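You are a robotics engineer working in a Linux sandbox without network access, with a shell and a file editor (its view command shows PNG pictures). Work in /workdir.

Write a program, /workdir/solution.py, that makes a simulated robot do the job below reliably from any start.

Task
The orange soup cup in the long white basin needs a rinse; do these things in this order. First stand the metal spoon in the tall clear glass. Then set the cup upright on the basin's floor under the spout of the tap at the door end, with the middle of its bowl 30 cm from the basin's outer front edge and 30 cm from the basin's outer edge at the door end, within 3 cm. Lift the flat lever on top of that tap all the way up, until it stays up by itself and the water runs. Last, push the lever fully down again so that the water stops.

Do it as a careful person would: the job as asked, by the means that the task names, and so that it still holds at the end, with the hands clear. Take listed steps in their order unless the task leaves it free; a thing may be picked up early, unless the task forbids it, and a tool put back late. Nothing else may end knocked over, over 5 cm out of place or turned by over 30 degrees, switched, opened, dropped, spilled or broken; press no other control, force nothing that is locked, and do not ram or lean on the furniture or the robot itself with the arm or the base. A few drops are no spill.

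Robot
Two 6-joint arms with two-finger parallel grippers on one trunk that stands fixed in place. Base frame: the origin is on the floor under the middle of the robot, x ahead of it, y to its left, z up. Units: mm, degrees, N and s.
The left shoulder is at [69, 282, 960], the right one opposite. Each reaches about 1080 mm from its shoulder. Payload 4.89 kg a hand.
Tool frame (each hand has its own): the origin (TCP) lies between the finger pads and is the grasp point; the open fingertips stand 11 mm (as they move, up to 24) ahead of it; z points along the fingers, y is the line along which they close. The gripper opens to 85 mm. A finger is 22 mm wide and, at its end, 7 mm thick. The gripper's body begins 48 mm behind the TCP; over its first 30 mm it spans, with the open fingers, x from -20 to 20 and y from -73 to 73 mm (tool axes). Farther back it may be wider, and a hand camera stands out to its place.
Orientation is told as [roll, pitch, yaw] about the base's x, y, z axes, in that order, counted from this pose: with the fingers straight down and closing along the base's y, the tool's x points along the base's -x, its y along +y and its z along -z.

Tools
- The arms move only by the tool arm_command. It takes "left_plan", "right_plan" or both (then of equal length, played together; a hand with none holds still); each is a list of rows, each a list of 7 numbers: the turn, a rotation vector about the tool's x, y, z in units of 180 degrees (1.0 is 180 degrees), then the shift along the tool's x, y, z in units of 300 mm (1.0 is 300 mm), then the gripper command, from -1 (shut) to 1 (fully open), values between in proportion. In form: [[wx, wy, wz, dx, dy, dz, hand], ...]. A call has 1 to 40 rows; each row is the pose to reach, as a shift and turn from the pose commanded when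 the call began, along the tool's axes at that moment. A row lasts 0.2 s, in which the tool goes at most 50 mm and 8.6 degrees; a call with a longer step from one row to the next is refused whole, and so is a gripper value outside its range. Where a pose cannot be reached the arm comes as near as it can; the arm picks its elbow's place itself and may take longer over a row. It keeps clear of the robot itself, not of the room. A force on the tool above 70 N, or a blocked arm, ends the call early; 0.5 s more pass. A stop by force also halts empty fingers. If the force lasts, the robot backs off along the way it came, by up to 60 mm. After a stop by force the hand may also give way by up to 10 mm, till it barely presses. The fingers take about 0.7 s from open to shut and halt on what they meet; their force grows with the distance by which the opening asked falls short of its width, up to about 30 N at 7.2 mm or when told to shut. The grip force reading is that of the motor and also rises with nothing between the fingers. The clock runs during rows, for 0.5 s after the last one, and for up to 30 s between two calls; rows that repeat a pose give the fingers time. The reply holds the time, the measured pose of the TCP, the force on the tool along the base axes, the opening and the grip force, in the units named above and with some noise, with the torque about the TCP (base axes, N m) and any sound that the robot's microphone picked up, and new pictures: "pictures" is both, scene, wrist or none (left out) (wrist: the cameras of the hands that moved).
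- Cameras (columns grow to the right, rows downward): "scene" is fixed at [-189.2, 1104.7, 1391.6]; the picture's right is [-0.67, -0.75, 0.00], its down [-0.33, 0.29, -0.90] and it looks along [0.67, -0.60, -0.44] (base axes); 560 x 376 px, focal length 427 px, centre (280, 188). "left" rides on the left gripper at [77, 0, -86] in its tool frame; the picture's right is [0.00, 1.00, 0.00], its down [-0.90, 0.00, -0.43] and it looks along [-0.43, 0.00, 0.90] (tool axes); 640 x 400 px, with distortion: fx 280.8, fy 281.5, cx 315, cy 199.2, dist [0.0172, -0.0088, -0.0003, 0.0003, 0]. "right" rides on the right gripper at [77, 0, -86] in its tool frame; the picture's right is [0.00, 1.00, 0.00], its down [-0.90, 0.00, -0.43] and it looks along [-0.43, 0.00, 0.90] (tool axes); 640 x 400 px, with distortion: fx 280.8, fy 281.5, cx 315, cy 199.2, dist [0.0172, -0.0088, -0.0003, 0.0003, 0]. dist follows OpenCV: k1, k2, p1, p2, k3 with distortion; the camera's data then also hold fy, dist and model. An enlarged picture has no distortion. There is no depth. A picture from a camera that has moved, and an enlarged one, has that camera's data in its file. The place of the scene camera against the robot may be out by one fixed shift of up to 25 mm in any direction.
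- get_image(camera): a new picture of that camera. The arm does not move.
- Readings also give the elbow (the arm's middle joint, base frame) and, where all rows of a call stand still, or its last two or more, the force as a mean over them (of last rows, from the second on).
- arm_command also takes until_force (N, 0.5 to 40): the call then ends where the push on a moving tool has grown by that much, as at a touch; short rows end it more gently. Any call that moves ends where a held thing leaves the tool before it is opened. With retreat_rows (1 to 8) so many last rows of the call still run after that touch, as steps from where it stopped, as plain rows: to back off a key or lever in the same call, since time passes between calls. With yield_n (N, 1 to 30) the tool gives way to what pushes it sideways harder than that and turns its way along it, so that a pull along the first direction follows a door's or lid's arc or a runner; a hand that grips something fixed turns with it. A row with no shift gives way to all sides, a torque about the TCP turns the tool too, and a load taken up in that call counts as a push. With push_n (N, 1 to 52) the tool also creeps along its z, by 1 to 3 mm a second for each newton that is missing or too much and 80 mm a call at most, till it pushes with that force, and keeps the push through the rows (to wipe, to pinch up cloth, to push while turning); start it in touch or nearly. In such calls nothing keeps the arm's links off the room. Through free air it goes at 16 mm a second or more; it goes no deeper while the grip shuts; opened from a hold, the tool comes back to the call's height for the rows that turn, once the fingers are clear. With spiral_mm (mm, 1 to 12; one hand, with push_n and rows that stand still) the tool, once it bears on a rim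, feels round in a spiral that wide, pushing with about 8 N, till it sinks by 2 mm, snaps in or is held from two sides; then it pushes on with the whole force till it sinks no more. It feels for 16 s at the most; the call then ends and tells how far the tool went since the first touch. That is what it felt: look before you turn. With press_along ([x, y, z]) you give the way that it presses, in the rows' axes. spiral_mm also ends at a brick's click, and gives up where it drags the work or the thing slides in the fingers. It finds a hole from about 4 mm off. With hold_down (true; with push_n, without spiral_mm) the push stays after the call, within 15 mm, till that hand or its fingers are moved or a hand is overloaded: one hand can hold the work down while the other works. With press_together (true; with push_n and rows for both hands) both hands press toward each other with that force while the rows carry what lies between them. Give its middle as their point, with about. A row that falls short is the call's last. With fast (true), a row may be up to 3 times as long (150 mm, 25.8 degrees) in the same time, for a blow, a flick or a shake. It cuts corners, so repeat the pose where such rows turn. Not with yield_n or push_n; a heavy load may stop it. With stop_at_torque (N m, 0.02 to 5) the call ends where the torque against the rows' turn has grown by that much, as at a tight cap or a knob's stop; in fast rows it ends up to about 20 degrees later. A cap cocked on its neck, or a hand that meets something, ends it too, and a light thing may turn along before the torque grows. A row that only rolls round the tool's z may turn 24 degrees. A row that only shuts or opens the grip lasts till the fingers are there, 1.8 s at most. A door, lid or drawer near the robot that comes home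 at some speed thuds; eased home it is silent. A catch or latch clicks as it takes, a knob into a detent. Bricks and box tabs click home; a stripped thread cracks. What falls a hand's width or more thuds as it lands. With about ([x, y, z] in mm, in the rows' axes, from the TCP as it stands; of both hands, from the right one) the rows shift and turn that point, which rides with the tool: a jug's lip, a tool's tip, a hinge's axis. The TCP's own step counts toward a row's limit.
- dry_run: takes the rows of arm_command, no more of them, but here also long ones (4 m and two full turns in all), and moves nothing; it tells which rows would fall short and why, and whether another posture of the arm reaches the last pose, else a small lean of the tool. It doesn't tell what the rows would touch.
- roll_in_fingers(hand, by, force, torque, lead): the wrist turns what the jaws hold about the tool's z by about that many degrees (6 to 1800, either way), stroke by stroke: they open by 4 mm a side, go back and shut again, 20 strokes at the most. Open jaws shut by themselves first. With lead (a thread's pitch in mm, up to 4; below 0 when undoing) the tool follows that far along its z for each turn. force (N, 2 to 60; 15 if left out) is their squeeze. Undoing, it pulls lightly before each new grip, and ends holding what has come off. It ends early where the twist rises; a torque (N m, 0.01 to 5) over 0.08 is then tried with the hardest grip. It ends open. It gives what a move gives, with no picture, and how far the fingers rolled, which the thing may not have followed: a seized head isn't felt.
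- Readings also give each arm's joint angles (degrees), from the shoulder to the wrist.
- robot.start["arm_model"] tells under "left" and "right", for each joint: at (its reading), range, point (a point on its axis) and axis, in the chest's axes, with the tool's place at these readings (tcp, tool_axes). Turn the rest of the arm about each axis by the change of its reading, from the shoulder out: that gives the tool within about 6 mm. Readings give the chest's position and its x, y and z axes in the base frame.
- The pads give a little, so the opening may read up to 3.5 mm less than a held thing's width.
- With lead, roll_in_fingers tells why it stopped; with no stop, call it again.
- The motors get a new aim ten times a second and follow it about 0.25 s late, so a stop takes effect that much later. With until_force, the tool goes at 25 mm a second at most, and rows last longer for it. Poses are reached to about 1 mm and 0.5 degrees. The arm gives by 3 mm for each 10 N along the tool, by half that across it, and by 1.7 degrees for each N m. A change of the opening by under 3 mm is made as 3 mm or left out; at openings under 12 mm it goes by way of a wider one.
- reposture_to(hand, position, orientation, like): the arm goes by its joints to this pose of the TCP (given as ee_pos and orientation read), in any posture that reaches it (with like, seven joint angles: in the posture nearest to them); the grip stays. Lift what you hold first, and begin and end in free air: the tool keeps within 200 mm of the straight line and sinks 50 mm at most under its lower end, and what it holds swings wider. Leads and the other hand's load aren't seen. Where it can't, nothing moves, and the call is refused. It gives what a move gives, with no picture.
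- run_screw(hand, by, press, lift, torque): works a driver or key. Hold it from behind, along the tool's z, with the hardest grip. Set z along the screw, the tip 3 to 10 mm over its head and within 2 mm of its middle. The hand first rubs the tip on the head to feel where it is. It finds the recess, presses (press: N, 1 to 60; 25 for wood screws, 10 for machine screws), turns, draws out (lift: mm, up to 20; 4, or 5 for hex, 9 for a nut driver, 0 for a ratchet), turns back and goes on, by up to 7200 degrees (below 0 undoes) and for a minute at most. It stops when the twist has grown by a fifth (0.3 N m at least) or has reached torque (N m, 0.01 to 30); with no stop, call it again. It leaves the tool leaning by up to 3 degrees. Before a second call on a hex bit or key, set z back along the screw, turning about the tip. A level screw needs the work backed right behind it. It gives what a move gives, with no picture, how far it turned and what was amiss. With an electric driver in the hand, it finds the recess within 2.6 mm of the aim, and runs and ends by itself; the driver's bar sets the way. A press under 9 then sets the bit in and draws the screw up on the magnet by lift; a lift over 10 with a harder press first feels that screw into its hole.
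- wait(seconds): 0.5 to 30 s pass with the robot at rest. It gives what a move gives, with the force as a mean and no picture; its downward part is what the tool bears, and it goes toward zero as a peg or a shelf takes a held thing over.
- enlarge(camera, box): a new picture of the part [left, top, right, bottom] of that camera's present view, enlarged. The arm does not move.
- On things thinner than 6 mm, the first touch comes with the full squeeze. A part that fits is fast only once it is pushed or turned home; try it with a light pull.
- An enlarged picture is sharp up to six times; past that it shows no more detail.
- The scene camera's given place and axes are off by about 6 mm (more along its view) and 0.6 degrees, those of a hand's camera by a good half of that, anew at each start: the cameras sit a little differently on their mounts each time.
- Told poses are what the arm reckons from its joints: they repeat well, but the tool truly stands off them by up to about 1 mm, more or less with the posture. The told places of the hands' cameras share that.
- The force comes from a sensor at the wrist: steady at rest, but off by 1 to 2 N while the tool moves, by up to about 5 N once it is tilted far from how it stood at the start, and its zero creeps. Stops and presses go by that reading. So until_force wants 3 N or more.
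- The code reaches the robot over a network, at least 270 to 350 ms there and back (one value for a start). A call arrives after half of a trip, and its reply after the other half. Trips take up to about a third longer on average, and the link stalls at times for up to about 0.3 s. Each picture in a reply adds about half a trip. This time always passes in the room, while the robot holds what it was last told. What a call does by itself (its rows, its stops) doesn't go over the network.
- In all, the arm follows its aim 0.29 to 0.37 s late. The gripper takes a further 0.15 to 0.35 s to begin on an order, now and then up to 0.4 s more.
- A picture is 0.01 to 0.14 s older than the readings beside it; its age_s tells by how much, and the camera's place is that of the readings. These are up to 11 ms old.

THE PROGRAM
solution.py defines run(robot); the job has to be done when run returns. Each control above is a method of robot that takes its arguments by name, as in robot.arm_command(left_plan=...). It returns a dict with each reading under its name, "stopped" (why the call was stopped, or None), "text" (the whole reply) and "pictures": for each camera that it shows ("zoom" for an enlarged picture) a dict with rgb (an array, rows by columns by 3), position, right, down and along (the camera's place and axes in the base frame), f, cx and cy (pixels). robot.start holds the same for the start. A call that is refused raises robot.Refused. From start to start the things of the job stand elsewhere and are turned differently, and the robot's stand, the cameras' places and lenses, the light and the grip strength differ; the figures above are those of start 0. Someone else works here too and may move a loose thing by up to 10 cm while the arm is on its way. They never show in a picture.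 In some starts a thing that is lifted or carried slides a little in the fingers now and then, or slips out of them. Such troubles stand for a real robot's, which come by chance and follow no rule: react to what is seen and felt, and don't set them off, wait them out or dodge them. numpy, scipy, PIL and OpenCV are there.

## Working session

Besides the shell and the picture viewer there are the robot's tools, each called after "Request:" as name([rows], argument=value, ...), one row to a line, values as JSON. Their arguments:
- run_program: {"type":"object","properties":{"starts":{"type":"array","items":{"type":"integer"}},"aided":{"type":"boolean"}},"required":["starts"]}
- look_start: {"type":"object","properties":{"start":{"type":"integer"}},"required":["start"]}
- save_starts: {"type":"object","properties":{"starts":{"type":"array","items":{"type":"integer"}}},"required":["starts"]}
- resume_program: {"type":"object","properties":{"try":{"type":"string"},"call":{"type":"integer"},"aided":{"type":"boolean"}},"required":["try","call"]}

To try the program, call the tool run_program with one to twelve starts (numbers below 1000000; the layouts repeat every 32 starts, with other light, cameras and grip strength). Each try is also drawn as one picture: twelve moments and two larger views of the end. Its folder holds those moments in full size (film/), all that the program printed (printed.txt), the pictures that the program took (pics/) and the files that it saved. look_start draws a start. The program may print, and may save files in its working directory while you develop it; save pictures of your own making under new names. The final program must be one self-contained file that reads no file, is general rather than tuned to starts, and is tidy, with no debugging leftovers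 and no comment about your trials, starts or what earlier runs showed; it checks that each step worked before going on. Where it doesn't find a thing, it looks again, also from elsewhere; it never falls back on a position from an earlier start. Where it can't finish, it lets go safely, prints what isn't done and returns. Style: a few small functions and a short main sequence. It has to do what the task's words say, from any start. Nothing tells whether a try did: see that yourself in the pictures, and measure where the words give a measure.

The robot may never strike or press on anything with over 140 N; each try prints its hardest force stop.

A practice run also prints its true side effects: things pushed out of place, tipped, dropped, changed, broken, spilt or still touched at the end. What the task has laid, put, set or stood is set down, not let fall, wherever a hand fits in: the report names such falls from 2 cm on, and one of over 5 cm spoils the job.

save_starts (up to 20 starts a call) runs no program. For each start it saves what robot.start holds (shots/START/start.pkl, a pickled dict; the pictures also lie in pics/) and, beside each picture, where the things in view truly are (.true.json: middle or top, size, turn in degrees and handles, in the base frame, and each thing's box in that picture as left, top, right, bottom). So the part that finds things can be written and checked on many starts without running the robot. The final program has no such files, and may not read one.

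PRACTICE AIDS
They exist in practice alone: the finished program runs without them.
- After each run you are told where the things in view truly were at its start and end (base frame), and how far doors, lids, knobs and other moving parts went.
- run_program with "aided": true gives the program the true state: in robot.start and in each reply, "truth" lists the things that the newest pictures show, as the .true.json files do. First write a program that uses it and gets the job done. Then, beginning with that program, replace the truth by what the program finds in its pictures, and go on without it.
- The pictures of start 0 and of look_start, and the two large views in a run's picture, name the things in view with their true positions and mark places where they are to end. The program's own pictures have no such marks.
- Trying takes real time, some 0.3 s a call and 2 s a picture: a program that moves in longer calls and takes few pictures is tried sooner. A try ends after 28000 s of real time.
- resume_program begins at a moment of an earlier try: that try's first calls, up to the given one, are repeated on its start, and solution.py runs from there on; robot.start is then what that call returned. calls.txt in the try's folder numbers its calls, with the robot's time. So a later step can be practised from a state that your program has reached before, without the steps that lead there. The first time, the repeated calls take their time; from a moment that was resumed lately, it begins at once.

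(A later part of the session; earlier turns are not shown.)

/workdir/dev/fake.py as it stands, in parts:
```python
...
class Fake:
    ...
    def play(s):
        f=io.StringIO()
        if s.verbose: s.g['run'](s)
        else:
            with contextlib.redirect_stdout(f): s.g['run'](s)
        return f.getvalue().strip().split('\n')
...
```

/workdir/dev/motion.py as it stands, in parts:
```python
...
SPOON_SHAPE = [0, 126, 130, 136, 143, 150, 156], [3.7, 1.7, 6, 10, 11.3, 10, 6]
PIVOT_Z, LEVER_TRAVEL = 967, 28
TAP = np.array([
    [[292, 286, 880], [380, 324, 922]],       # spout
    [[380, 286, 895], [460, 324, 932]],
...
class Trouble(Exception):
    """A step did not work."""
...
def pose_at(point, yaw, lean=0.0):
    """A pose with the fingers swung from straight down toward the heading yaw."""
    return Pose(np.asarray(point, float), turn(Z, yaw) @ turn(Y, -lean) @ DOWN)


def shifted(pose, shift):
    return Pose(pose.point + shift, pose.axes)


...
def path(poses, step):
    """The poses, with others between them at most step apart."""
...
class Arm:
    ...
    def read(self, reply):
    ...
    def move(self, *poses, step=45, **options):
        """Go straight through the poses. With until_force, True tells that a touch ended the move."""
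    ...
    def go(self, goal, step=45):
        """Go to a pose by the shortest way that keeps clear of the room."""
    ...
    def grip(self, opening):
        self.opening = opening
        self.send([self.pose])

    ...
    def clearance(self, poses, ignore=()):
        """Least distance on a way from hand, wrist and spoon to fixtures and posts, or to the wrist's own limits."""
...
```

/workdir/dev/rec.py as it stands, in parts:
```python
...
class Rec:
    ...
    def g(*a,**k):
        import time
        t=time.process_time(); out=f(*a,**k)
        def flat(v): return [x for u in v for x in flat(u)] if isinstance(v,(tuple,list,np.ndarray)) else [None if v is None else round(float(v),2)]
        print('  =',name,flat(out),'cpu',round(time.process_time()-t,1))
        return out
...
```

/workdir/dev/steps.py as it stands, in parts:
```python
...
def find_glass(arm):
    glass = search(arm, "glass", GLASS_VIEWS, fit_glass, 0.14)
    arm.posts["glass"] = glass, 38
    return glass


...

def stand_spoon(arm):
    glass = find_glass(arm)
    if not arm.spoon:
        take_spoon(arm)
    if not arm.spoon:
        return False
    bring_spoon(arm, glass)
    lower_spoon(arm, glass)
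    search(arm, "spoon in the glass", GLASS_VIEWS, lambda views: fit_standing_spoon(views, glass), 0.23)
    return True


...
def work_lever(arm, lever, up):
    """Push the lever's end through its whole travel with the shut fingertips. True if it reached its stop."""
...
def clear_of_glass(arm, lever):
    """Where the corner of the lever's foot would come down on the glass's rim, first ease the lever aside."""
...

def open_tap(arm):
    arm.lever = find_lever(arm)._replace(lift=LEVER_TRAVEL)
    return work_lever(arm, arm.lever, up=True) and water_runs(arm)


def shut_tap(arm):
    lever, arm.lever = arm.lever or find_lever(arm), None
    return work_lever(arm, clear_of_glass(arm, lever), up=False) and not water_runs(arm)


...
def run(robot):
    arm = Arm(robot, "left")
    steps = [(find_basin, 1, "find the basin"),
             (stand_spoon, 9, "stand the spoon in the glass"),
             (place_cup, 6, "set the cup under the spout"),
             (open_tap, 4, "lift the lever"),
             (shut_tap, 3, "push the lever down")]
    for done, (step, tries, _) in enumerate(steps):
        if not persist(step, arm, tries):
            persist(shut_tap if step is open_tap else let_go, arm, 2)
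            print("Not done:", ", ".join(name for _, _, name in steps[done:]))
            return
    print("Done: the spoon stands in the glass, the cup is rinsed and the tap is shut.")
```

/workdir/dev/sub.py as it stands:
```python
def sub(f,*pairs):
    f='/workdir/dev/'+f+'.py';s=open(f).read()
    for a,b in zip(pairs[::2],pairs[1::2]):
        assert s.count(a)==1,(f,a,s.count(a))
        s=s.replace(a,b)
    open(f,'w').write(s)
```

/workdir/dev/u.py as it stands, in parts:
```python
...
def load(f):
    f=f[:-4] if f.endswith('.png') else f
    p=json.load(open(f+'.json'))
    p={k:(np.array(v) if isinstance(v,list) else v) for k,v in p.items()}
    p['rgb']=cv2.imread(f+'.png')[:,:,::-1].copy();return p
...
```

Request:
run_program(starts=[1077,1035,1096,1099,1109,1141,1024,1025,1026,1027])

```text
start 1077: the program ran to its end; ended at 168 s after 81 calls; force stops 0; side effects: none; picture: runs/023_start1077/film.png
truly, at the start (base frame, mm): spoon middle [538.0, 1.0, 755.0], turned 71.0 degrees; tall glass middle [700.0, 52.0, 873.0], turned 68.0 degrees; soup cup middle [539.0, 9.0, 736.0], turned -108.0 degrees; trough basin top [460.0, 450.0, 697.0], turned -180.0 degrees; right basin tap lever middle [672.0, 128.0, 976.0], turned to -0.0 degrees (shut 0.0, open 28.0); wet wipes pack middle [673.0, 365.0, 1263.0], turned -90.0 degrees; toothbrush cup middle [672.0, -88.0, 1287.0], turned -172.0 degrees; door handle middle [574.0, -359.0, 1061.0], turned to -0.0 degrees (shut 0.0, open 35.0); toothbrush middle [684.0, -86.0, 1331.0], turned 50.0 degrees; toothbrush middle [694.0, -75.0, 1330.0], turned 9.0 degrees; cream tin middle [672.0, 45.0, 1237.0], turned 180.0 degrees; cream tin lid middle [672.0, 45.0, 1249.0], turned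 180.0 degrees; mild shampoo pump middle [688.0, 364.0, 1019.0], slid to -0.0 (shut 0.0, open 14.0); hand soap pump middle [687.0, 497.0, 974.0], slid to -0.0 (shut 0.0, open 14.0); right basin tap temperature knob middle [690.0, 135.0, 951.0], turned to -22.0 degrees (shut -50.0, open 50.0); mild shampoo bottle middle [692.0, 362.0, 885.0], turned -88.0 degrees
truly, at the end (base frame, mm): spoon middle [704.0, 55.0, 873.0], turned 41.0 degrees; tall glass middle [700.0, 52.0, 873.0], turned 68.0 degrees; soup cup middle [529.0, 118.0, 734.0], turned -101.0 degrees; trough basin top [460.0, 450.0, 697.0], turned -180.0 degrees; right basin tap lever middle [672.0, 128.0, 976.0], turned to -0.0 degrees (shut 0.0, open 28.0); right basin tap temperature knob middle [690.0, 135.0, 951.0], turned to -22.0 degrees (shut -50.0, open 50.0); cream tin middle [672.0, 45.0, 1237.0], turned 180.0 degrees; cream tin lid middle [672.0, 45.0, 1249.0], turned 180.0 degrees; door handle middle [574.0, -359.0, 1061.0], turned to -0.0 degrees (shut 0.0, open 35.0); mild shampoo pump middle [688.0, 364.0, 1019.0], slid to -0.0 (shut 0.0, open 14.0); toothbrush cup middle [672.0, -88.0, 1287.0], turned -172.0 degrees; mild shampoo bottle middle [692.0, 362.0, 885.0], turned -88.0 degrees; toothbrush middle [694.0, -75.0, 1330.0], turned 9.0 degrees; toothbrush middle [684.0, -86.0, 1331.0], turned 50.0 degrees; wet wipes pack middle [673.0, 365.0, 1263.0], turned -90.0 degrees; hand soap pump middle [687.0, 497.0, 974.0], slid to -0.0 (shut 0.0, open 14.0)
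truly, parts that move: right basin tap lever turns from 0 (shut) to 28 (open) degrees: -0 at the start, -0 to 28 on the way, -0 at the end; door handle turns from 0 (shut) to 35 (open) degrees: -0 at the start, -0 to -0 on the way, -0 at the end; mild shampoo pump slides from 0 (shut) to 14 (open) mm: -0 at the start, -0 to -0 on the way, -0 at the end; hand soap pump slides from 0 (shut) to 14 (open) mm: -0 at the start, -0 to -0 on the way, -0 at the end; right basin tap temperature knob turns from -50 (shut) to 50 (open) degrees: -22 at the start, -22 to -22 on the way, -22 at the end; bathroom door turns from 0 (shut) to 88 (open) degrees: 85.6 at the start, 85.6 to 85.6 on the way, 85.6 at the end; vanity upper right drawer slides from 0 (shut) to 370 (open) mm: 0 at the start, 0 to 0 on the way, 0 at the end
Done: the spoon stands in the glass, the cup is rinsed and the tap is shut.

start 1035: the program ran to its end; ended at 172 s after 81 calls; force stops 0; side effects: none; picture: runs/023_start1035/film.png
truly, at the start (base frame, mm): spoon middle [488.0, 1.0, 755.0], turned 71.0 degrees; tall glass middle [636.0, 50.0, 873.0], turned 150.0 degrees; soup cup middle [489.0, 9.0, 736.0], turned -108.0 degrees; trough basin top [410.0, 450.0, 697.0], turned 180.0 degrees; right basin tap lever middle [622.0, 128.0, 976.0], turned to -0.0 degrees (shut 0.0, open 28.0); wet wipes pack middle [623.0, 365.0, 1263.0], turned -90.0 degrees; mild shampoo pump middle [638.0, 364.0, 1019.0], slid to -0.0 (shut 0.0, open 14.0); toothbrush cup middle [622.0, -88.0, 1287.0], turned -172.0 degrees; hand soap pump middle [637.0, 497.0, 974.0], slid to -0.0 (shut 0.0, open 14.0); right basin tap temperature knob middle [640.0, 135.0, 951.0], turned to -22.0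 degrees (shut -50.0, open 50.0); door handle middle [524.0, -359.0, 1061.0], turned to -0.0 degrees (shut 0.0, open 35.0); mild shampoo bottle middle [642.0, 362.0, 885.0], turned -88.0 degrees; hand soap bottle middle [642.0, 495.0, 862.0], turned -85.0 degrees; toilet roll middle [623.0, 747.0, 1282.0], turned -80.0 degrees
truly, at the end (base frame, mm): spoon middle [640.0, 45.0, 873.0], turned 20.0 degrees; tall glass middle [636.0, 50.0, 873.0], turned 150.0 degrees; soup cup middle [479.0, 116.0, 735.0], turned -100.0 degrees; trough basin top [410.0, 450.0, 697.0], turned 180.0 degrees; right basin tap lever middle [622.0, 128.0, 976.0], turned to -0.0 degrees (shut 0.0, open 28.0); right basin tap temperature knob middle [640.0, 135.0, 951.0], turned to -21.9 degrees (shut -50.0, open 50.0); cream tin middle [622.0, 45.0, 1237.0], turned 180.0 degrees; cream tin lid middle [622.0, 45.0, 1249.0], turned 180.0 degrees; door handle middle [524.0, -359.0, 1061.0], turned to -0.0 degrees (shut 0.0, open 35.0); mild shampoo pump middle [638.0, 364.0, 1019.0], slid to -0.0 (shut 0.0, open 14.0); toothbrush cup middle [622.0, -88.0, 1287.0], turned -172.0 degrees; toothbrush middle [634.0, -87.0, 1331.0], turned 50.0 degrees; toothbrush middle [644.0, -76.0, 1330.0], turned 9.0 degrees; mild shampoo bottle middle [642.0, 362.0, 885.0], turned -88.0 degrees; wet wipes pack middle [623.0, 365.0, 1263.0], turned -90.0 degrees; bathroom door middle [543.0, -619.0, 1007.0], turned to 85.6 degrees (shut 0.0, open 88.0)
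truly, parts that move: right basin tap lever turns from 0 (shut) to 28 (open) degrees: -0 at the start, -0 to 28 on the way, -0 at the end; mild shampoo pump slides from 0 (shut) to 14 (open) mm: -0 at the start, -0 to -0 on the way, -0 at the end; hand soap pump slides from 0 (shut) to 14 (open) mm: -0 at the start, -0 to -0 on the way, -0 at the end; right basin tap temperature knob turns from -50 (shut) to 50 (open) degrees: -22 at the start, -22 to -21.9 on the way, -21.9 at the end; door handle turns from 0 (shut) to 35 (open) degrees: -0 at the start, -0 to -0 on the way, -0 at the end; bathroom door turns from 0 (shut) to 88 (open) degrees: 85.6 at the start, 85.6 to 85.6 on the way, 85.6 at the end; vanity upper right drawer slides from 0 (shut) to 370 (open) mm: 0 at the start, 0 to 0 on the way, 0 at the end
Done: the spoon stands in the glass, the cup is rinsed and the tap is shut.

start 1096: the program ran to its end; ended at 210 s after 98 calls; force stops 0; side effects: none; picture: runs/023_start1096/film.png
truly, at the start (base frame, mm): spoon middle [488.0, 1.0, 755.0], turned 71.0 degrees; tall glass middle [635.0, 69.0, 873.0], turned 179.0 degrees; soup cup middle [489.0, 9.0, 736.0], turned -108.0 degrees; trough basin top [410.0, 450.0, 697.0], turned 180.0 degrees; right basin tap lever middle [622.0, 128.0, 976.0], turned to -0.0 degrees (shut 0.0, open 28.0); wet wipes pack middle [623.0, 365.0, 1263.0], turned -90.0 degrees; mild shampoo pump middle [638.0, 364.0, 1019.0], slid to -0.0 (shut 0.0, open 14.0); toothbrush cup middle [622.0, -88.0, 1287.0], turned -172.0 degrees; cream tin middle [622.0, 45.0, 1237.0], turned 180.0 degrees; cream tin lid middle [622.0, 45.0, 1249.0], turned 180.0 degrees; right basin tap temperature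 knob middle [640.0, 135.0, 951.0], turned to -22.0 degrees (shut -50.0, open 50.0); hand soap pump middle [637.0, 497.0, 974.0], slid to -0.0 (shut 0.0, open 14.0); mild shampoo bottle middle [642.0, 362.0, 885.0], turned -88.0 degrees; door handle middle [524.0, -359.0, 1061.0], turned to -0.0 degrees (shut 0.0, open 35.0); hand soap bottle middle [642.0, 495.0, 862.0], turned -85.0 degrees
truly, at the end (base frame, mm): spoon middle [637.0, 66.0, 873.0], turned 36.0 degrees; tall glass middle [635.0, 69.0, 873.0], turned 179.0 degrees; soup cup middle [479.0, 117.0, 734.0], turned -101.0 degrees; trough basin top [410.0, 450.0, 697.0], turned 180.0 degrees; right basin tap lever middle [621.0, 130.0, 976.0], turned to -0.0 degrees (shut 0.0, open 28.0); right basin tap temperature knob middle [640.0, 135.0, 951.0], turned to -14.4 degrees (shut -50.0, open 50.0); cream tin middle [622.0, 45.0, 1237.0], turned 180.0 degrees; cream tin lid middle [622.0, 45.0, 1249.0], turned 180.0 degrees; door handle middle [524.0, -359.0, 1061.0], turned to -0.0 degrees (shut 0.0, open 35.0); mild shampoo pump middle [638.0, 364.0, 1019.0], slid to -0.0 (shut 0.0, open 14.0); toothbrush cup middle [622.0, -88.0, 1287.0], turned -172.0 degrees; mild shampoo bottle middle [642.0, 362.0, 885.0], turned -88.0 degrees; wet wipes pack middle [623.0, 365.0, 1263.0], turned -90.0 degrees; bathroom door middle [543.0, -619.0, 1007.0], turned to 85.6 degrees (shut 0.0, open 88.0); hand soap pump middle [637.0, 497.0, 974.0], slid to -0.0 (shut 0.0, open 14.0)
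truly, parts that move: right basin tap lever turns from 0 (shut) to 28 (open) degrees: -0 at the start, -0 to 28 on the way, -0 at the end; mild shampoo pump slides from 0 (shut) to 14 (open) mm: -0 at the start, -0 to -0 on the way, -0 at the end; right basin tap temperature knob turns from -50 (shut) to 50 (open) degrees: -22 at the start, -22 to -14.3 on the way, -14.4 at the end; hand soap pump slides from 0 (shut) to 14 (open) mm: -0 at the start, -0 to -0 on the way, -0 at the end; door handle turns from 0 (shut) to 35 (open) degrees: -0 at the start, -0 to -0 on the way, -0 at the end; bathroom door turns from 0 (shut) to 88 (open) degrees: 85.6 at the start, 85.6 to 85.6 on the way, 85.6 at the end; vanity upper right drawer slides from 0 (shut) to 370 (open) mm: 0 at the start, 0 to 0 on the way, 0 at the end
place_cup: the cup is not where it was
Done: the spoon stands in the glass, the cup is rinsed and the tap is shut.

start 1099: the program ran to its end; ended at 164 s after 81 calls; force stops 0; side effects: none; picture: runs/023_start1099/film.png
truly, at the start (base frame, mm): spoon middle [488.0, 1.0, 755.0], turned 71.0 degrees; tall glass middle [636.0, 50.0, 873.0], turned 150.0 degrees; soup cup middle [489.0, 9.0, 736.0], turned -108.0 degrees; trough basin top [410.0, 450.0, 697.0], turned 180.0 degrees; right basin tap lever middle [622.0, 128.0, 976.0], turned to -0.0 degrees (shut 0.0, open 28.0); wet wipes pack middle [623.0, 365.0, 1263.0], turned -90.0 degrees; toothbrush cup middle [622.0, -88.0, 1287.0], turned -172.0 degrees; mild shampoo pump middle [638.0, 364.0, 1019.0], slid to -0.0 (shut 0.0, open 14.0); toothbrush middle [634.0, -87.0, 1331.0], turned 50.0 degrees; cream tin lid middle [622.0, 45.0, 1249.0], turned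 180.0 degrees; cream tin middle [622.0, 45.0, 1237.0], turned 180.0 degrees; hand soap pump middle [637.0, 497.0, 974.0], slid to -0.0 (shut 0.0, open 14.0); right basin tap temperature knob middle [640.0, 135.0, 951.0], turned to -22.0 degrees (shut -50.0, open 50.0); door handle middle [524.0, -359.0, 1061.0], turned to -0.0 degrees (shut 0.0, open 35.0); mild shampoo bottle middle [642.0, 362.0, 885.0], turned -88.0 degrees; hand soap bottle middle [642.0, 495.0, 862.0], turned -85.0 degrees
truly, at the end (base frame, mm): spoon middle [638.0, 56.0, 873.0], turned 36.0 degrees; tall glass middle [636.0, 50.0, 873.0], turned 150.0 degrees; soup cup middle [479.0, 117.0, 734.0], turned -100.0 degrees; trough basin top [410.0, 450.0, 697.0], turned 180.0 degrees; right basin tap lever middle [622.0, 127.0, 976.0], turned to -0.0 degrees (shut 0.0, open 28.0); right basin tap temperature knob middle [640.0, 135.0, 951.0], turned to -22.2 degrees (shut -50.0, open 50.0); cream tin middle [622.0, 45.0, 1237.0], turned 180.0 degrees; cream tin lid middle [622.0, 45.0, 1249.0], turned 180.0 degrees; door handle middle [524.0, -359.0, 1061.0], turned to -0.0 degrees (shut 0.0, open 35.0); toothbrush cup middle [622.0, -88.0, 1287.0], turned -172.0 degrees; mild shampoo bottle middle [642.0, 362.0, 885.0], turned -88.0 degrees; wet wipes pack middle [623.0, 365.0, 1263.0], turned -90.0 degrees; bathroom door middle [543.0, -619.0, 1007.0], turned to 85.6 degrees (shut 0.0, open 88.0); hand soap pump middle [637.0, 497.0, 974.0], slid to -0.0 (shut 0.0, open 14.0)
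truly, parts that move: right basin tap lever turns from 0 (shut) to 28 (open) degrees: -0 at the start, -0 to 28 on the way, -0 at the end; mild shampoo pump slides from 0 (shut) to 14 (open) mm: -0 at the start, -0 to -0 on the way, -0 at the end; hand soap pump slides from 0 (shut) to 14 (open) mm: -0 at the start, -0 to -0 on the way, -0 at the end; right basin tap temperature knob turns from -50 (shut) to 50 (open) degrees: -22 at the start, -22.2 to -22 on the way, -22.2 at the end; door handle turns from 0 (shut) to 35 (open) degrees: -0 at the start, -0 to -0 on the way, -0 at the end; bathroom door turns from 0 (shut) to 88 (open) degrees: 85.6 at the start, 85.6 to 85.6 on the way, 85.6 at the end
Done: the spoon stands in the glass, the cup is rinsed and the tap is shut.

start 1109: the program ran to its end; ended at 169 s after 81 calls; force stops 0; side effects: none; picture: runs/023_start1109/film.png
truly, at the start (base frame, mm): spoon middle [538.0, 1.0, 755.0], turned 71.0 degrees; tall glass middle [700.0, 52.0, 873.0], turned 68.0 degrees; soup cup middle [539.0, 9.0, 736.0], turned -108.0 degrees; trough basin top [460.0, 450.0, 697.0], turned 180.0 degrees; right basin tap lever middle [672.0, 128.0, 976.0], turned to -0.0 degrees (shut 0.0, open 28.0); toothbrush cup middle [672.0, -88.0, 1287.0], turned -172.0 degrees; wet wipes pack middle [673.0, 365.0, 1263.0], turned -90.0 degrees; door handle middle [574.0, -359.0, 1061.0], turned to -0.0 degrees (shut 0.0, open 35.0); cream tin lid middle [672.0, 45.0, 1249.0], turned 180.0 degrees; cream tin middle [672.0, 45.0, 1237.0], turned 180.0 degrees; mild shampoo pump middle [688.0, 364.0, 1019.0], slid to -0.0 (shut 0.0, open 14.0); right basin tap temperature knob middle [690.0, 135.0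, 951.0], turned to -22.0 degrees (shut -50.0, open 50.0)
truly, at the end (base frame, mm): spoon middle [704.0, 53.0, 873.0], turned 31.0 degrees; tall glass middle [700.0, 52.0, 873.0], turned 68.0 degrees; soup cup middle [528.0, 118.0, 734.0], turned -103.0 degrees; trough basin top [460.0, 450.0, 697.0], turned 180.0 degrees; right basin tap lever middle [672.0, 127.0, 976.0], turned to -0.0 degrees (shut 0.0, open 28.0); right basin tap temperature knob middle [690.0, 135.0, 951.0], turned to -22.2 degrees (shut -50.0, open 50.0); cream tin middle [672.0, 45.0, 1237.0], turned 180.0 degrees; cream tin lid middle [672.0, 45.0, 1249.0], turned 180.0 degrees; door handle middle [574.0, -359.0, 1061.0], turned to -0.0 degrees (shut 0.0, open 35.0); mild shampoo pump middle [688.0, 364.0, 1019.0], slid to -0.0 (shut 0.0, open 14.0); toothbrush cup middle [672.0, -88.0, 1287.0], turned -172.0 degrees; mild shampoo bottle middle [692.0, 362.0, 885.0], turned -88.0 degrees; wet wipes pack middle [673.0, 365.0, 1263.0], turned -90.0 degrees; hand soap pump middle [687.0, 497.0, 974.0], slid to -0.0 (shut 0.0, open 14.0); bathroom door middle [593.0, -619.0, 1007.0], turned to 85.6 degrees (shut 0.0, open 88.0)
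truly, parts that move: right basin tap lever turns from 0 (shut) to 28 (open) degrees: -0 at the start, -0 to 28 on the way, -0 at the end; door handle turns from 0 (shut) to 35 (open) degrees: -0 at the start, -0 to -0 on the way, -0 at the end; mild shampoo pump slides from 0 (shut) to 14 (open) mm: -0 at the start, -0 to -0 on the way, -0 at the end; right basin tap temperature knob turns from -50 (shut) to 50 (open) degrees: -22 at the start, -22.2 to -22 on the way, -22.2 at the end; bathroom door turns from 0 (shut) to 88 (open) degrees: 85.6 at the start, 85.6 to 85.6 on the way, 85.6 at the end; vanity upper right drawer slides from 0 (shut) to 370 (open) mm: 0 at the start, 0 to 0 on the way, 0 at the end; hand soap pump slides from 0 (shut) to 14 (open) mm: -0 at the start, -0 to -0 on the way, -0 at the end
Done: the spoon stands in the glass, the cup is rinsed and the tap is shut.

start 1141: the program ran to its end; ended at 169 s after 81 calls; force stops 0; side effects: none; picture: runs/023_start1141/film.png
truly, at the start (base frame, mm): spoon middle [538.0, 1.0, 755.0], turned 71.0 degrees; tall glass middle [700.0, 52.0, 873.0], turned 68.0 degrees; soup cup middle [539.0, 9.0, 736.0], turned -108.0 degrees; trough basin top [460.0, 450.0, 697.0], turned 180.0 degrees; right basin tap lever middle [672.0, 128.0, 976.0], turned to -0.0 degrees (shut 0.0, open 28.0); cream tin lid middle [672.0, 45.0, 1249.0], turned 180.0 degrees; wet wipes pack middle [673.0, 365.0, 1263.0], turned -90.0 degrees; cream tin middle [672.0, 45.0, 1237.0], turned 180.0 degrees; toothbrush cup middle [672.0, -88.0, 1287.0], turned -172.0 degrees; door handle middle [574.0, -359.0, 1061.0], turned to -0.0 degrees (shut 0.0, open 35.0); mild shampoo pump middle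 [688.0, 364.0, 1019.0], slid to -0.0 (shut 0.0, open 14.0); right basin tap temperature knob middle [690.0, 135.0, 951.0], turned to -22.0 degrees (shut -50.0, open 50.0)
truly, at the end (base frame, mm): spoon middle [704.0, 55.0, 873.0], turned 41.0 degrees; tall glass middle [700.0, 52.0, 873.0], turned 68.0 degrees; soup cup middle [526.0, 117.0, 734.0], turned -101.0 degrees; trough basin top [460.0, 450.0, 697.0], turned 180.0 degrees; right basin tap lever middle [672.0, 128.0, 976.0], turned to -0.0 degrees (shut 0.0, open 28.0); right basin tap temperature knob middle [690.0, 135.0, 951.0], turned to -22.0 degrees (shut -50.0, open 50.0); cream tin middle [672.0, 45.0, 1237.0], turned 180.0 degrees; cream tin lid middle [672.0, 45.0, 1249.0], turned 180.0 degrees; door handle middle [574.0, -359.0, 1061.0], turned to -0.0 degrees (shut 0.0, open 35.0); mild shampoo pump middle [688.0, 364.0, 1019.0], slid to -0.0 (shut 0.0, open 14.0); toothbrush cup middle [672.0, -88.0, 1287.0], turned -172.0 degrees; mild shampoo bottle middle [692.0, 362.0, 885.0], turned -88.0 degrees; wet wipes pack middle [673.0, 365.0, 1263.0], turned -90.0 degrees; hand soap pump middle [687.0, 497.0, 974.0], slid to -0.0 (shut 0.0, open 14.0); bathroom door middle [593.0, -619.0, 1007.0], turned to 85.6 degrees (shut 0.0, open 88.0)
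truly, parts that move: right basin tap lever turns from 0 (shut) to 28 (open) degrees: -0 at the start, -0 to 28 on the way, -0 at the end; door handle turns from 0 (shut) to 35 (open) degrees: -0 at the start, -0 to -0 on the way, -0 at the end; mild shampoo pump slides from 0 (shut) to 14 (open) mm: -0 at the start, -0 to -0 on the way, -0 at the end; right basin tap temperature knob turns from -50 (shut) to 50 (open) degrees: -22 at the start, -22 to -22 on the way, -22 at the end; bathroom door turns from 0 (shut) to 88 (open) degrees: 85.6 at the start, 85.6 to 85.6 on the way, 85.6 at the end; vanity upper right drawer slides from 0 (shut) to 370 (open) mm: 0 at the start, 0 to 0 on the way, 0 at the end; hand soap pump slides from 0 (shut) to 14 (open) mm: -0 at the start, -0 to -0 on the way, -0 at the end
Done: the spoon stands in the glass, the cup is rinsed and the tap is shut.

start 1024: the program ran to its end; ended at 167 s after 80 calls; force stops 0; side effects: none; picture: runs/023_start1024/film.png
truly, at the start (base frame, mm): spoon middle [538.0, 1.0, 755.0], turned 71.0 degrees; tall glass middle [712.0, -76.0, 873.0], turned -122.0 degrees; soup cup middle [539.0, 9.0, 736.0], turned -108.0 degrees; trough basin top [460.0, 450.0, 697.0], turned -180.0 degrees; right basin tap lever middle [672.0, 128.0, 976.0], turned to -0.0 degrees (shut 0.0, open 28.0); toothbrush cup middle [672.0, -88.0, 1287.0], turned -172.0 degrees; cream tin middle [672.0, 45.0, 1237.0], turned 180.0 degrees; cream tin lid middle [672.0, 45.0, 1249.0], turned 180.0 degrees; door handle middle [574.0, -359.0, 1061.0], turned to -0.0 degrees (shut 0.0, open 35.0); wet wipes pack middle [673.0, 365.0, 1263.0], turned -90.0 degrees; mild shampoo pump middle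 [688.0, 364.0, 1019.0], slid to -0.0 (shut 0.0, open 14.0); right basin tap temperature knob middle [690.0, 135.0, 951.0], turned to -22.0 degrees (shut -50.0, open 50.0)
truly, at the end (base frame, mm): spoon middle [718.0, -74.0, 873.0], turned 1.0 degrees; tall glass middle [712.0, -76.0, 873.0], turned -122.0 degrees; soup cup middle [530.0, 120.0, 734.0], turned -97.0 degrees; trough basin top [460.0, 450.0, 697.0], turned -180.0 degrees; right basin tap lever middle [672.0, 128.0, 976.0], turned to -0.0 degrees (shut 0.0, open 28.0); right basin tap temperature knob middle [690.0, 135.0, 951.0], turned to -22.3 degrees (shut -50.0, open 50.0); cream tin middle [672.0, 45.0, 1237.0], turned 180.0 degrees; cream tin lid middle [672.0, 45.0, 1249.0], turned 180.0 degrees; door handle middle [574.0, -359.0, 1061.0], turned to -0.0 degrees (shut 0.0, open 35.0); mild shampoo pump middle [688.0, 364.0, 1019.0], slid to -0.0 (shut 0.0, open 14.0); toothbrush cup middle [672.0, -88.0, 1287.0], turned -172.0 degrees; mild shampoo bottle middle [692.0, 362.0, 885.0], turned -88.0 degrees; wet wipes pack middle [673.0, 365.0, 1263.0], turned -90.0 degrees; hand soap pump middle [687.0, 497.0, 974.0], slid to -0.0 (shut 0.0, open 14.0); bathroom door middle [594.0, -619.0, 1007.0], turned to 85.6 degrees (shut 0.0, open 88.0)
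truly, parts that move: right basin tap lever turns from 0 (shut) to 28 (open) degrees: -0 at the start, -0 to 28 on the way, -0 at the end; door handle turns from 0 (shut) to 35 (open) degrees: -0 at the start, -0 to -0 on the way, -0 at the end; mild shampoo pump slides from 0 (shut) to 14 (open) mm: -0 at the start, -0 to -0 on the way, -0 at the end; right basin tap temperature knob turns from -50 (shut) to 50 (open) degrees: -22 at the start, -22.3 to -21.9 on the way, -22.3 at the end; bathroom door turns from 0 (shut) to 88 (open) degrees: 85.6 at the start, 85.6 to 85.6 on the way, 85.6 at the end; vanity upper right drawer slides from 0 (shut) to 370 (open) mm: 0 at the start, 0 to 0 on the way, 0 at the end; hand soap pump slides from 0 (shut) to 14 (open) mm: -0 at the start, -0 to -0 on the way, -0 at the end
Done: the spoon stands in the glass, the cup is rinsed and the tap is shut.

start 1025: the program ran to its end; ended at 161 s after 81 calls; force stops 0; side effects: none; picture: runs/023_start1025/film.png
truly, at the start (base frame, mm): spoon middle [488.0, 1.0, 755.0], turned 71.0 degrees; tall glass middle [651.0, -5.0, 873.0], turned -176.0 degrees; soup cup middle [489.0, 9.0, 736.0], turned -108.0 degrees; trough basin top [410.0, 450.0, 697.0], turned 180.0 degrees; right basin tap lever middle [622.0, 128.0, 976.0], turned to -0.0 degrees (shut 0.0, open 28.0); toothbrush cup middle [622.0, -88.0, 1287.0], turned -172.0 degrees; wet wipes pack middle [623.0, 365.0, 1263.0], turned -90.0 degrees; cream tin lid middle [622.0, 45.0, 1249.0], turned 180.0 degrees; cream tin middle [622.0, 45.0, 1237.0], turned 180.0 degrees; toothbrush middle [644.0, -76.0, 1330.0], turned 9.0 degrees; door handle middle [524.0, -359.0, 1061.0], turned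 to -0.0 degrees (shut 0.0, open 35.0); mild shampoo pump middle [638.0, 364.0, 1019.0], slid to -0.0 (shut 0.0, open 14.0); right basin tap temperature knob middle [640.0, 135.0, 951.0], turned to -22.0 degrees (shut -50.0, open 50.0)
truly, at the end (base frame, mm): spoon middle [668.0, -4.0, 872.0], turned -180.0 degrees; tall glass middle [651.0, -5.0, 873.0], turned -176.0 degrees; soup cup middle [477.0, 118.0, 734.0], turned -102.0 degrees; trough basin top [410.0, 450.0, 697.0], turned 180.0 degrees; right basin tap lever middle [622.0, 128.0, 976.0], turned to -0.0 degrees (shut 0.0, open 28.0); right basin tap temperature knob middle [640.0, 135.0, 951.0], turned to -21.7 degrees (shut -50.0, open 50.0); cream tin middle [622.0, 45.0, 1237.0], turned 180.0 degrees; cream tin lid middle [622.0, 45.0, 1249.0], turned 180.0 degrees; door handle middle [524.0, -359.0, 1061.0], turned to -0.0 degrees (shut 0.0, open 35.0); mild shampoo pump middle [638.0, 364.0, 1019.0], slid to -0.0 (shut 0.0, open 14.0); toothbrush cup middle [622.0, -88.0, 1287.0], turned -172.0 degrees; toothbrush middle [634.0, -87.0, 1331.0], turned 50.0 degrees; toothbrush middle [644.0, -76.0, 1330.0], turned 9.0 degrees; mild shampoo bottle middle [642.0, 362.0, 885.0], turned -88.0 degrees; wet wipes pack middle [623.0, 365.0, 1263.0], turned -90.0 degrees; bathroom door middle [543.0, -619.0, 1007.0], turned to 85.6 degrees (shut 0.0, open 88.0)
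truly, parts that move: right basin tap lever turns from 0 (shut) to 28 (open) degrees: -0 at the start, -0 to 28 on the way, -0 at the end; door handle turns from 0 (shut) to 35 (open) degrees: -0 at the start, -0 to -0 on the way, -0 at the end; mild shampoo pump slides from 0 (shut) to 14 (open) mm: -0 at the start, -0 to -0 on the way, -0 at the end; right basin tap temperature knob turns from -50 (shut) to 50 (open) degrees: -22 at the start, -22 to -21.3 on the way, -21.7 at the end; bathroom door turns from 0 (shut) to 88 (open) degrees: 85.6 at the start, 85.6 to 85.6 on the way, 85.6 at the end; vanity upper right drawer slides from 0 (shut) to 370 (open) mm: 0 at the start, 0 to 0 on the way, 0 at the end; hand soap pump slides from 0 (shut) to 14 (open) mm: -0 at the start, -0 to -0 on the way, -0 at the end
Done: the spoon stands in the glass, the cup is rinsed and the tap is shut.

start 1026: the program ran to its end; ended at 162 s after 81 calls; force stops 0; side effects: none; picture: runs/023_start1026/film.png
truly, at the start (base frame, mm): spoon middle [488.0, 1.0, 755.0], turned 71.0 degrees; tall glass middle [638.0, -27.0, 873.0], turned 74.0 degrees; soup cup middle [489.0, 9.0, 736.0], turned -108.0 degrees; trough basin top [410.0, 450.0, 697.0], turned -180.0 degrees; right basin tap lever middle [622.0, 128.0, 976.0], turned to -0.0 degrees (shut 0.0, open 28.0); toothbrush cup middle [622.0, -88.0, 1287.0], turned -172.0 degrees; toothbrush middle [634.0, -86.0, 1331.0], turned 50.0 degrees; toothbrush middle [644.0, -75.0, 1330.0], turned 9.0 degrees; cream tin lid middle [622.0, 45.0, 1249.0], turned 180.0 degrees; wet wipes pack middle [623.0, 365.0, 1263.0], turned -90.0 degrees; cream tin middle [622.0, 45.0, 1237.0], turned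 180.0 degrees; door handle middle [524.0, -359.0, 1061.0], turned to -0.0 degrees (shut 0.0, open 35.0); mild shampoo pump middle [638.0, 364.0, 1019.0], slid to -0.0 (shut 0.0, open 14.0); right basin tap temperature knob middle [640.0, 135.0, 951.0], turned to -22.0 degrees (shut -50.0, open 50.0)
truly, at the end (base frame, mm): spoon middle [655.0, -25.0, 872.0], turned -179.0 degrees; tall glass middle [638.0, -27.0, 873.0], turned 73.0 degrees; soup cup middle [480.0, 115.0, 735.0], turned -103.0 degrees; trough basin top [410.0, 450.0, 697.0], turned -180.0 degrees; right basin tap lever middle [622.0, 128.0, 976.0], turned to -0.0 degrees (shut 0.0, open 28.0); right basin tap temperature knob middle [640.0, 135.0, 951.0], turned to -22.4 degrees (shut -50.0, open 50.0); cream tin middle [622.0, 45.0, 1237.0], turned 180.0 degrees; cream tin lid middle [622.0, 45.0, 1249.0], turned 180.0 degrees; door handle middle [524.0, -359.0, 1061.0], turned to -0.0 degrees (shut 0.0, open 35.0); mild shampoo pump middle [638.0, 364.0, 1019.0], slid to -0.0 (shut 0.0, open 14.0); toothbrush cup middle [622.0, -88.0, 1287.0], turned -172.0 degrees; toothbrush middle [634.0, -86.0, 1331.0], turned 50.0 degrees; toothbrush middle [644.0, -75.0, 1330.0], turned 9.0 degrees; mild shampoo bottle middle [642.0, 362.0, 885.0], turned -88.0 degrees; wet wipes pack middle [623.0, 365.0, 1263.0], turned -90.0 degrees; bathroom door middle [544.0, -619.0, 1007.0], turned to 85.6 degrees (shut 0.0, open 88.0)
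truly, parts that move: right basin tap lever turns from 0 (shut) to 28 (open) degrees: -0 at the start, -0 to 28 on the way, -0 at the end; door handle turns from 0 (shut) to 35 (open) degrees: -0 at the start, -0 to -0 on the way, -0 at the end; mild shampoo pump slides from 0 (shut) to 14 (open) mm: -0 at the start, -0 to -0 on the way, -0 at the end; right basin tap temperature knob turns from -50 (shut) to 50 (open) degrees: -22 at the start, -22.4 to -22 on the way, -22.4 at the end; bathroom door turns from 0 (shut) to 88 (open) degrees: 85.6 at the start, 85.6 to 85.6 on the way, 85.6 at the end; hand soap pump slides from 0 (shut) to 14 (open) mm: -0 at the start, -0 to -0 on the way, -0 at the end
Done: the spoon stands in the glass, the cup is rinsed and the tap is shut.

start 1027: the program ran to its end; ended at 169 s after 80 calls; force stops 0; side effects: none; picture: runs/023_start1027/film.png
truly, at the start (base frame, mm): spoon middle [538.0, -49.0, 755.0], turned 71.0 degrees; tall glass middle [712.0, -181.0, 873.0], turned 71.0 degrees; soup cup middle [539.0, -41.0, 736.0], turned -108.0 degrees; trough basin top [460.0, 400.0, 697.0], turned -180.0 degrees; right basin tap lever middle [672.0, 78.0, 976.0], turned to -0.0 degrees (shut 0.0, open 28.0); toothbrush cup middle [672.0, -138.0, 1287.0], turned -172.0 degrees; cream tin lid middle [672.0, -5.0, 1249.0], turned 180.0 degrees; cream tin middle [672.0, -5.0, 1237.0], turned 180.0 degrees; wet wipes pack middle [673.0, 315.0, 1263.0], turned -90.0 degrees; door handle middle [574.0, -409.0, 1061.0], turned to -0.0 degrees (shut 0.0, open 35.0)
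truly, at the end (base frame, mm): spoon middle [699.0, -182.0, 872.0], turned 0.0 degrees; tall glass middle [712.0, -181.0, 873.0], turned 71.0 degrees; soup cup middle [528.0, 66.0, 734.0], turned -103.0 degrees; trough basin top [460.0, 400.0, 697.0], turned -180.0 degrees; right basin tap lever middle [672.0, 78.0, 976.0], turned to -0.0 degrees (shut 0.0, open 28.0); right basin tap temperature knob middle [690.0, 85.0, 951.0], turned to -22.2 degrees (shut -50.0, open 50.0); cream tin middle [672.0, -5.0, 1237.0], turned 180.0 degrees; cream tin lid middle [672.0, -5.0, 1249.0], turned 180.0 degrees; door handle middle [574.0, -409.0, 1061.0], turned to -0.0 degrees (shut 0.0, open 35.0); mild shampoo pump middle [688.0, 314.0, 1019.0], slid to -0.0 (shut 0.0, open 14.0); toothbrush cup middle [672.0, -138.0, 1287.0], turned -172.0 degrees; mild shampoo bottle middle [692.0, 312.0, 885.0], turned -88.0 degrees; wet wipes pack middle [673.0, 315.0, 1263.0], turned -90.0 degrees; hand soap pump middle [687.0, 447.0, 974.0], slid to -0.0 (shut 0.0, open 14.0)
truly, parts that move: right basin tap lever turns from 0 (shut) to 28 (open) degrees: -0 at the start, -0 to 28 on the way, -0 at the end; door handle turns from 0 (shut) to 35 (open) degrees: -0 at the start, -0 to -0 on the way, -0 at the end; right basin tap temperature knob turns from -50 (shut) to 50 (open) degrees: -22 at the start, -22.2 to -22 on the way, -22.2 at the end; mild shampoo pump slides from 0 (shut) to 14 (open) mm: -0 at the start, -0 to -0 on the way, -0 at the end; vanity upper right drawer slides from 0 (shut) to 370 (open) mm: 0 at the start, 0 to 0 on the way, 0 at the end; hand soap pump slides from 0 (shut) to 14 (open) mm: -0 at the start, -0 to -0 on the way, -0 at the end
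Done: the spoon stands in the glass, the cup is rinsed and the tap is shut.
```

```bash
cd /workdir; cp solution.py dev/final_023.py; for d in runs/*_start8 runs/*_start40 runs/*_start72; do echo "$d ease=$(grep -c 'aside\b.*lever\|def clear_of_glass' $d/solution.py) $(ls $d | tr '\n' ' ')"; done; python - <<'E'
import pickle,glob,numpy as np
for f in sorted(glob.glob('/workdir/runs/*_start40/rec.pkl')+glob.glob('/workdir/runs/*_start72/rec.pkl')+glob.glob('/workdir/runs/*_start8/rec.pkl')):
    R=pickle.load(open(f,'rb'));seq=[]
    for r in R:
        T=r['truth']
        if 'right basin tap lever' in T:
            s=(T['right basin tap lever'].get('now'),T.get('right basin tap temperature knob',{}).get('now'),tuple(T.get('tall glass',{}).get('centre',[])))
            if not seq or seq[-1]!=s: seq.append(s)
    print(f.split('/')[-2],seq[-5:])
E
```

```text
runs/006_start8 ease=0 calls.txt film.png log.txt printed.txt solution.py 
runs/008_start40 ease=0 calls.txt film.png log.txt printed.txt rec.pkl solution.py 
runs/009_start40 ease=0 calls.txt film.png log.txt printed.txt rec.pkl solution.py 
runs/014_start40 ease=0 calls.txt film.png printed.txt solution.py 
runs/015_start40 ease=0 calls.txt film.png log.txt printed.txt rec.pkl solution.py 
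runs/016_start40 ease=1 calls.txt film.png log.txt printed.txt rec.pkl solution.py 
runs/017_start40 ease=1 calls.txt film.png log.txt printed.txt rec.pkl solution.py 
runs/016_start72 ease=1 calls.txt film.png log.txt printed.txt rec.pkl solution.py 
runs/018_start72 ease=1 calls.txt film.png log.txt printed.txt rec.pkl solution.py 
008_start40 [(-0.0, -22.0, (635.0, 69.0, 873.0)), (28.0, -22.2, (635.0, 69.0, 873.0)), (3.2, -22.1, (635.0, 69.0, 873.0))]
009_start40 [(-0.0, -22.0, (635.0, 69.0, 873.0)), (-0.0, -21.9, (635.0, 69.0, 873.0)), (28.0, -23.2, (635.0, 69.0, 873.0)), (3.4, -24.1, (635.0, 69.0, 873.0))]
015_start40 [(-0.0, -22.0, (635.0, 69.0, 873.0)), (28.0, -21.9, (635.0, 69.0, 873.0)), (-0.0, -8.5, (635.0, 69.0, 873.0))]
016_start40 [(-0.0, -22.0, (635.0, 69.0, 873.0))]
016_start72 [(-0.0, -22.0, (635.0, 69.0, 873.0))]
017_start40 [(-0.0, -22.0, (635.0, 69.0, 873.0)), (28.0, -22.2, (635.0, 69.0, 873.0)), (28.0, -17.1, (635.0, 69.0, 873.0)), (-0.0, -17.2, (635.0, 69.0, 873.0))]
018_start72 [(-0.0, -22.0, (635.0, 69.0, 873.0)), (-0.0, -21.9, (635.0, 69.0, 873.0)), (28.0, -21.6, (635.0, 69.0, 873.0)), (28.0, -13.9, (635.0, 69.0, 873.0)), (-0.0, -14.1, (635.0, 69.0, 873.0))]
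```

```bash
cd /workdir; cp dev/motion.py /tmp/motion_023.py; cp dev/steps.py /tmp/steps_023.py; python - <<'E'
exec(open('dev/sub.py').read())
s=open('dev/steps.py').read()
a=s.index('def clear_of_glass');b=s.index('def open_tap')
open('dev/steps.py','w').write(s[:a]+s[b:])
sub('steps',
'work_lever(arm, clear_of_glass(arm, lever), up=False)','work_lever(arm, lever, up=False)',
'''def stand_spoon(arm):
    glass = find_glass(arm)
    if not arm.spoon:
''','''def ease_glass_aside(arm, glass):
    """Take the glass by its wall and set it a little farther from the tap, so that the lever can come down."""
    at = pose_at(glass + [-5, -38, 0], 0, 42)
    arm.grip(34)
    arm.go(shifted(at, 45 * Z))
    try:
        if arm.move(at, step=4, until_force=4):
            raise Trouble("the fingers met something on the way to the glass")
        arm.grip(0)
        arm.move(*[shifted(at, [0, -aside, up]) for aside, up in [(3, 0), (5, 4), (11, 4), (11, 0)]], step=1.5)
    finally:
        arm.grip(34)
        arm.move(shifted(arm.pose, 45 * Z), step=12)


def stand_spoon(arm):
    glass = find_glass(arm)
    if not arm.spoon and np.linalg.norm(glass - LEVER_FOOT) < 44:
        ease_glass_aside(arm, glass)
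        return False
    if not arm.spoon:
''',
'(stand_spoon, 9,','(stand_spoon, 10,')
sub('motion',
'''PIVOT_Z, LEVER_TRAVEL = 967, 28
''','''PIVOT_Z, LEVER_TRAVEL = 967, 28
LEVER_FOOT = np.array([447, 275, PIVOT_Z])
''')
E
cat dev/motion.py dev/vision.py dev/steps.py dev/rec.py > solution.py
python - <<'E'
import sys;sys.path.insert(0,'/workdir/dev')
from fake import *
for gl in ([455,239,968],[452,243,968],[458,238,968]):
    f=Fake(8,False,glass=gl);g=f.g;orig=g['ease_glass_aside']
    def e(arm,glass):
        at=g['pose_at'](glass+[-5,-38,0],0,42);arm.opening=34
        print('room',round(arm.clearance([g['shifted'](at,[0,0,45]),at,g['shifted'](at,[0,-11,0])],['glass']),1),file=sys.stderr)
        orig(arm,glass);f.glass=f.glass+[0,-14,0]
    g['ease_glass_aside']=e
    print(f.play(),f.log,f.calls)
E
```

```text
['Done: the spoon stands in the glass, the cup is rinsed and the tap is shut.'] ['spoon let go end [459. 228. 968.] tip [459. 228. 811.] rel glass [   4.    3. -157.] ori [  0. -45.  40.]'] 67
['Done: the spoon stands in the glass, the cup is rinsed and the tap is shut.'] ['spoon let go end [455. 233. 968.] tip [455. 233. 811.] rel glass [   3.    4. -157.] ori [  0. -45.  50.]'] 68
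['Done: the spoon stands in the glass, the cup is rinsed and the tap is shut.'] ['spoon let go end [462. 227. 968.] tip [462. 227. 811.] rel glass [   4.    3. -157.] ori [  0. -45.  40.]'] 67room 12.8
room 8.9
room 14.2
```

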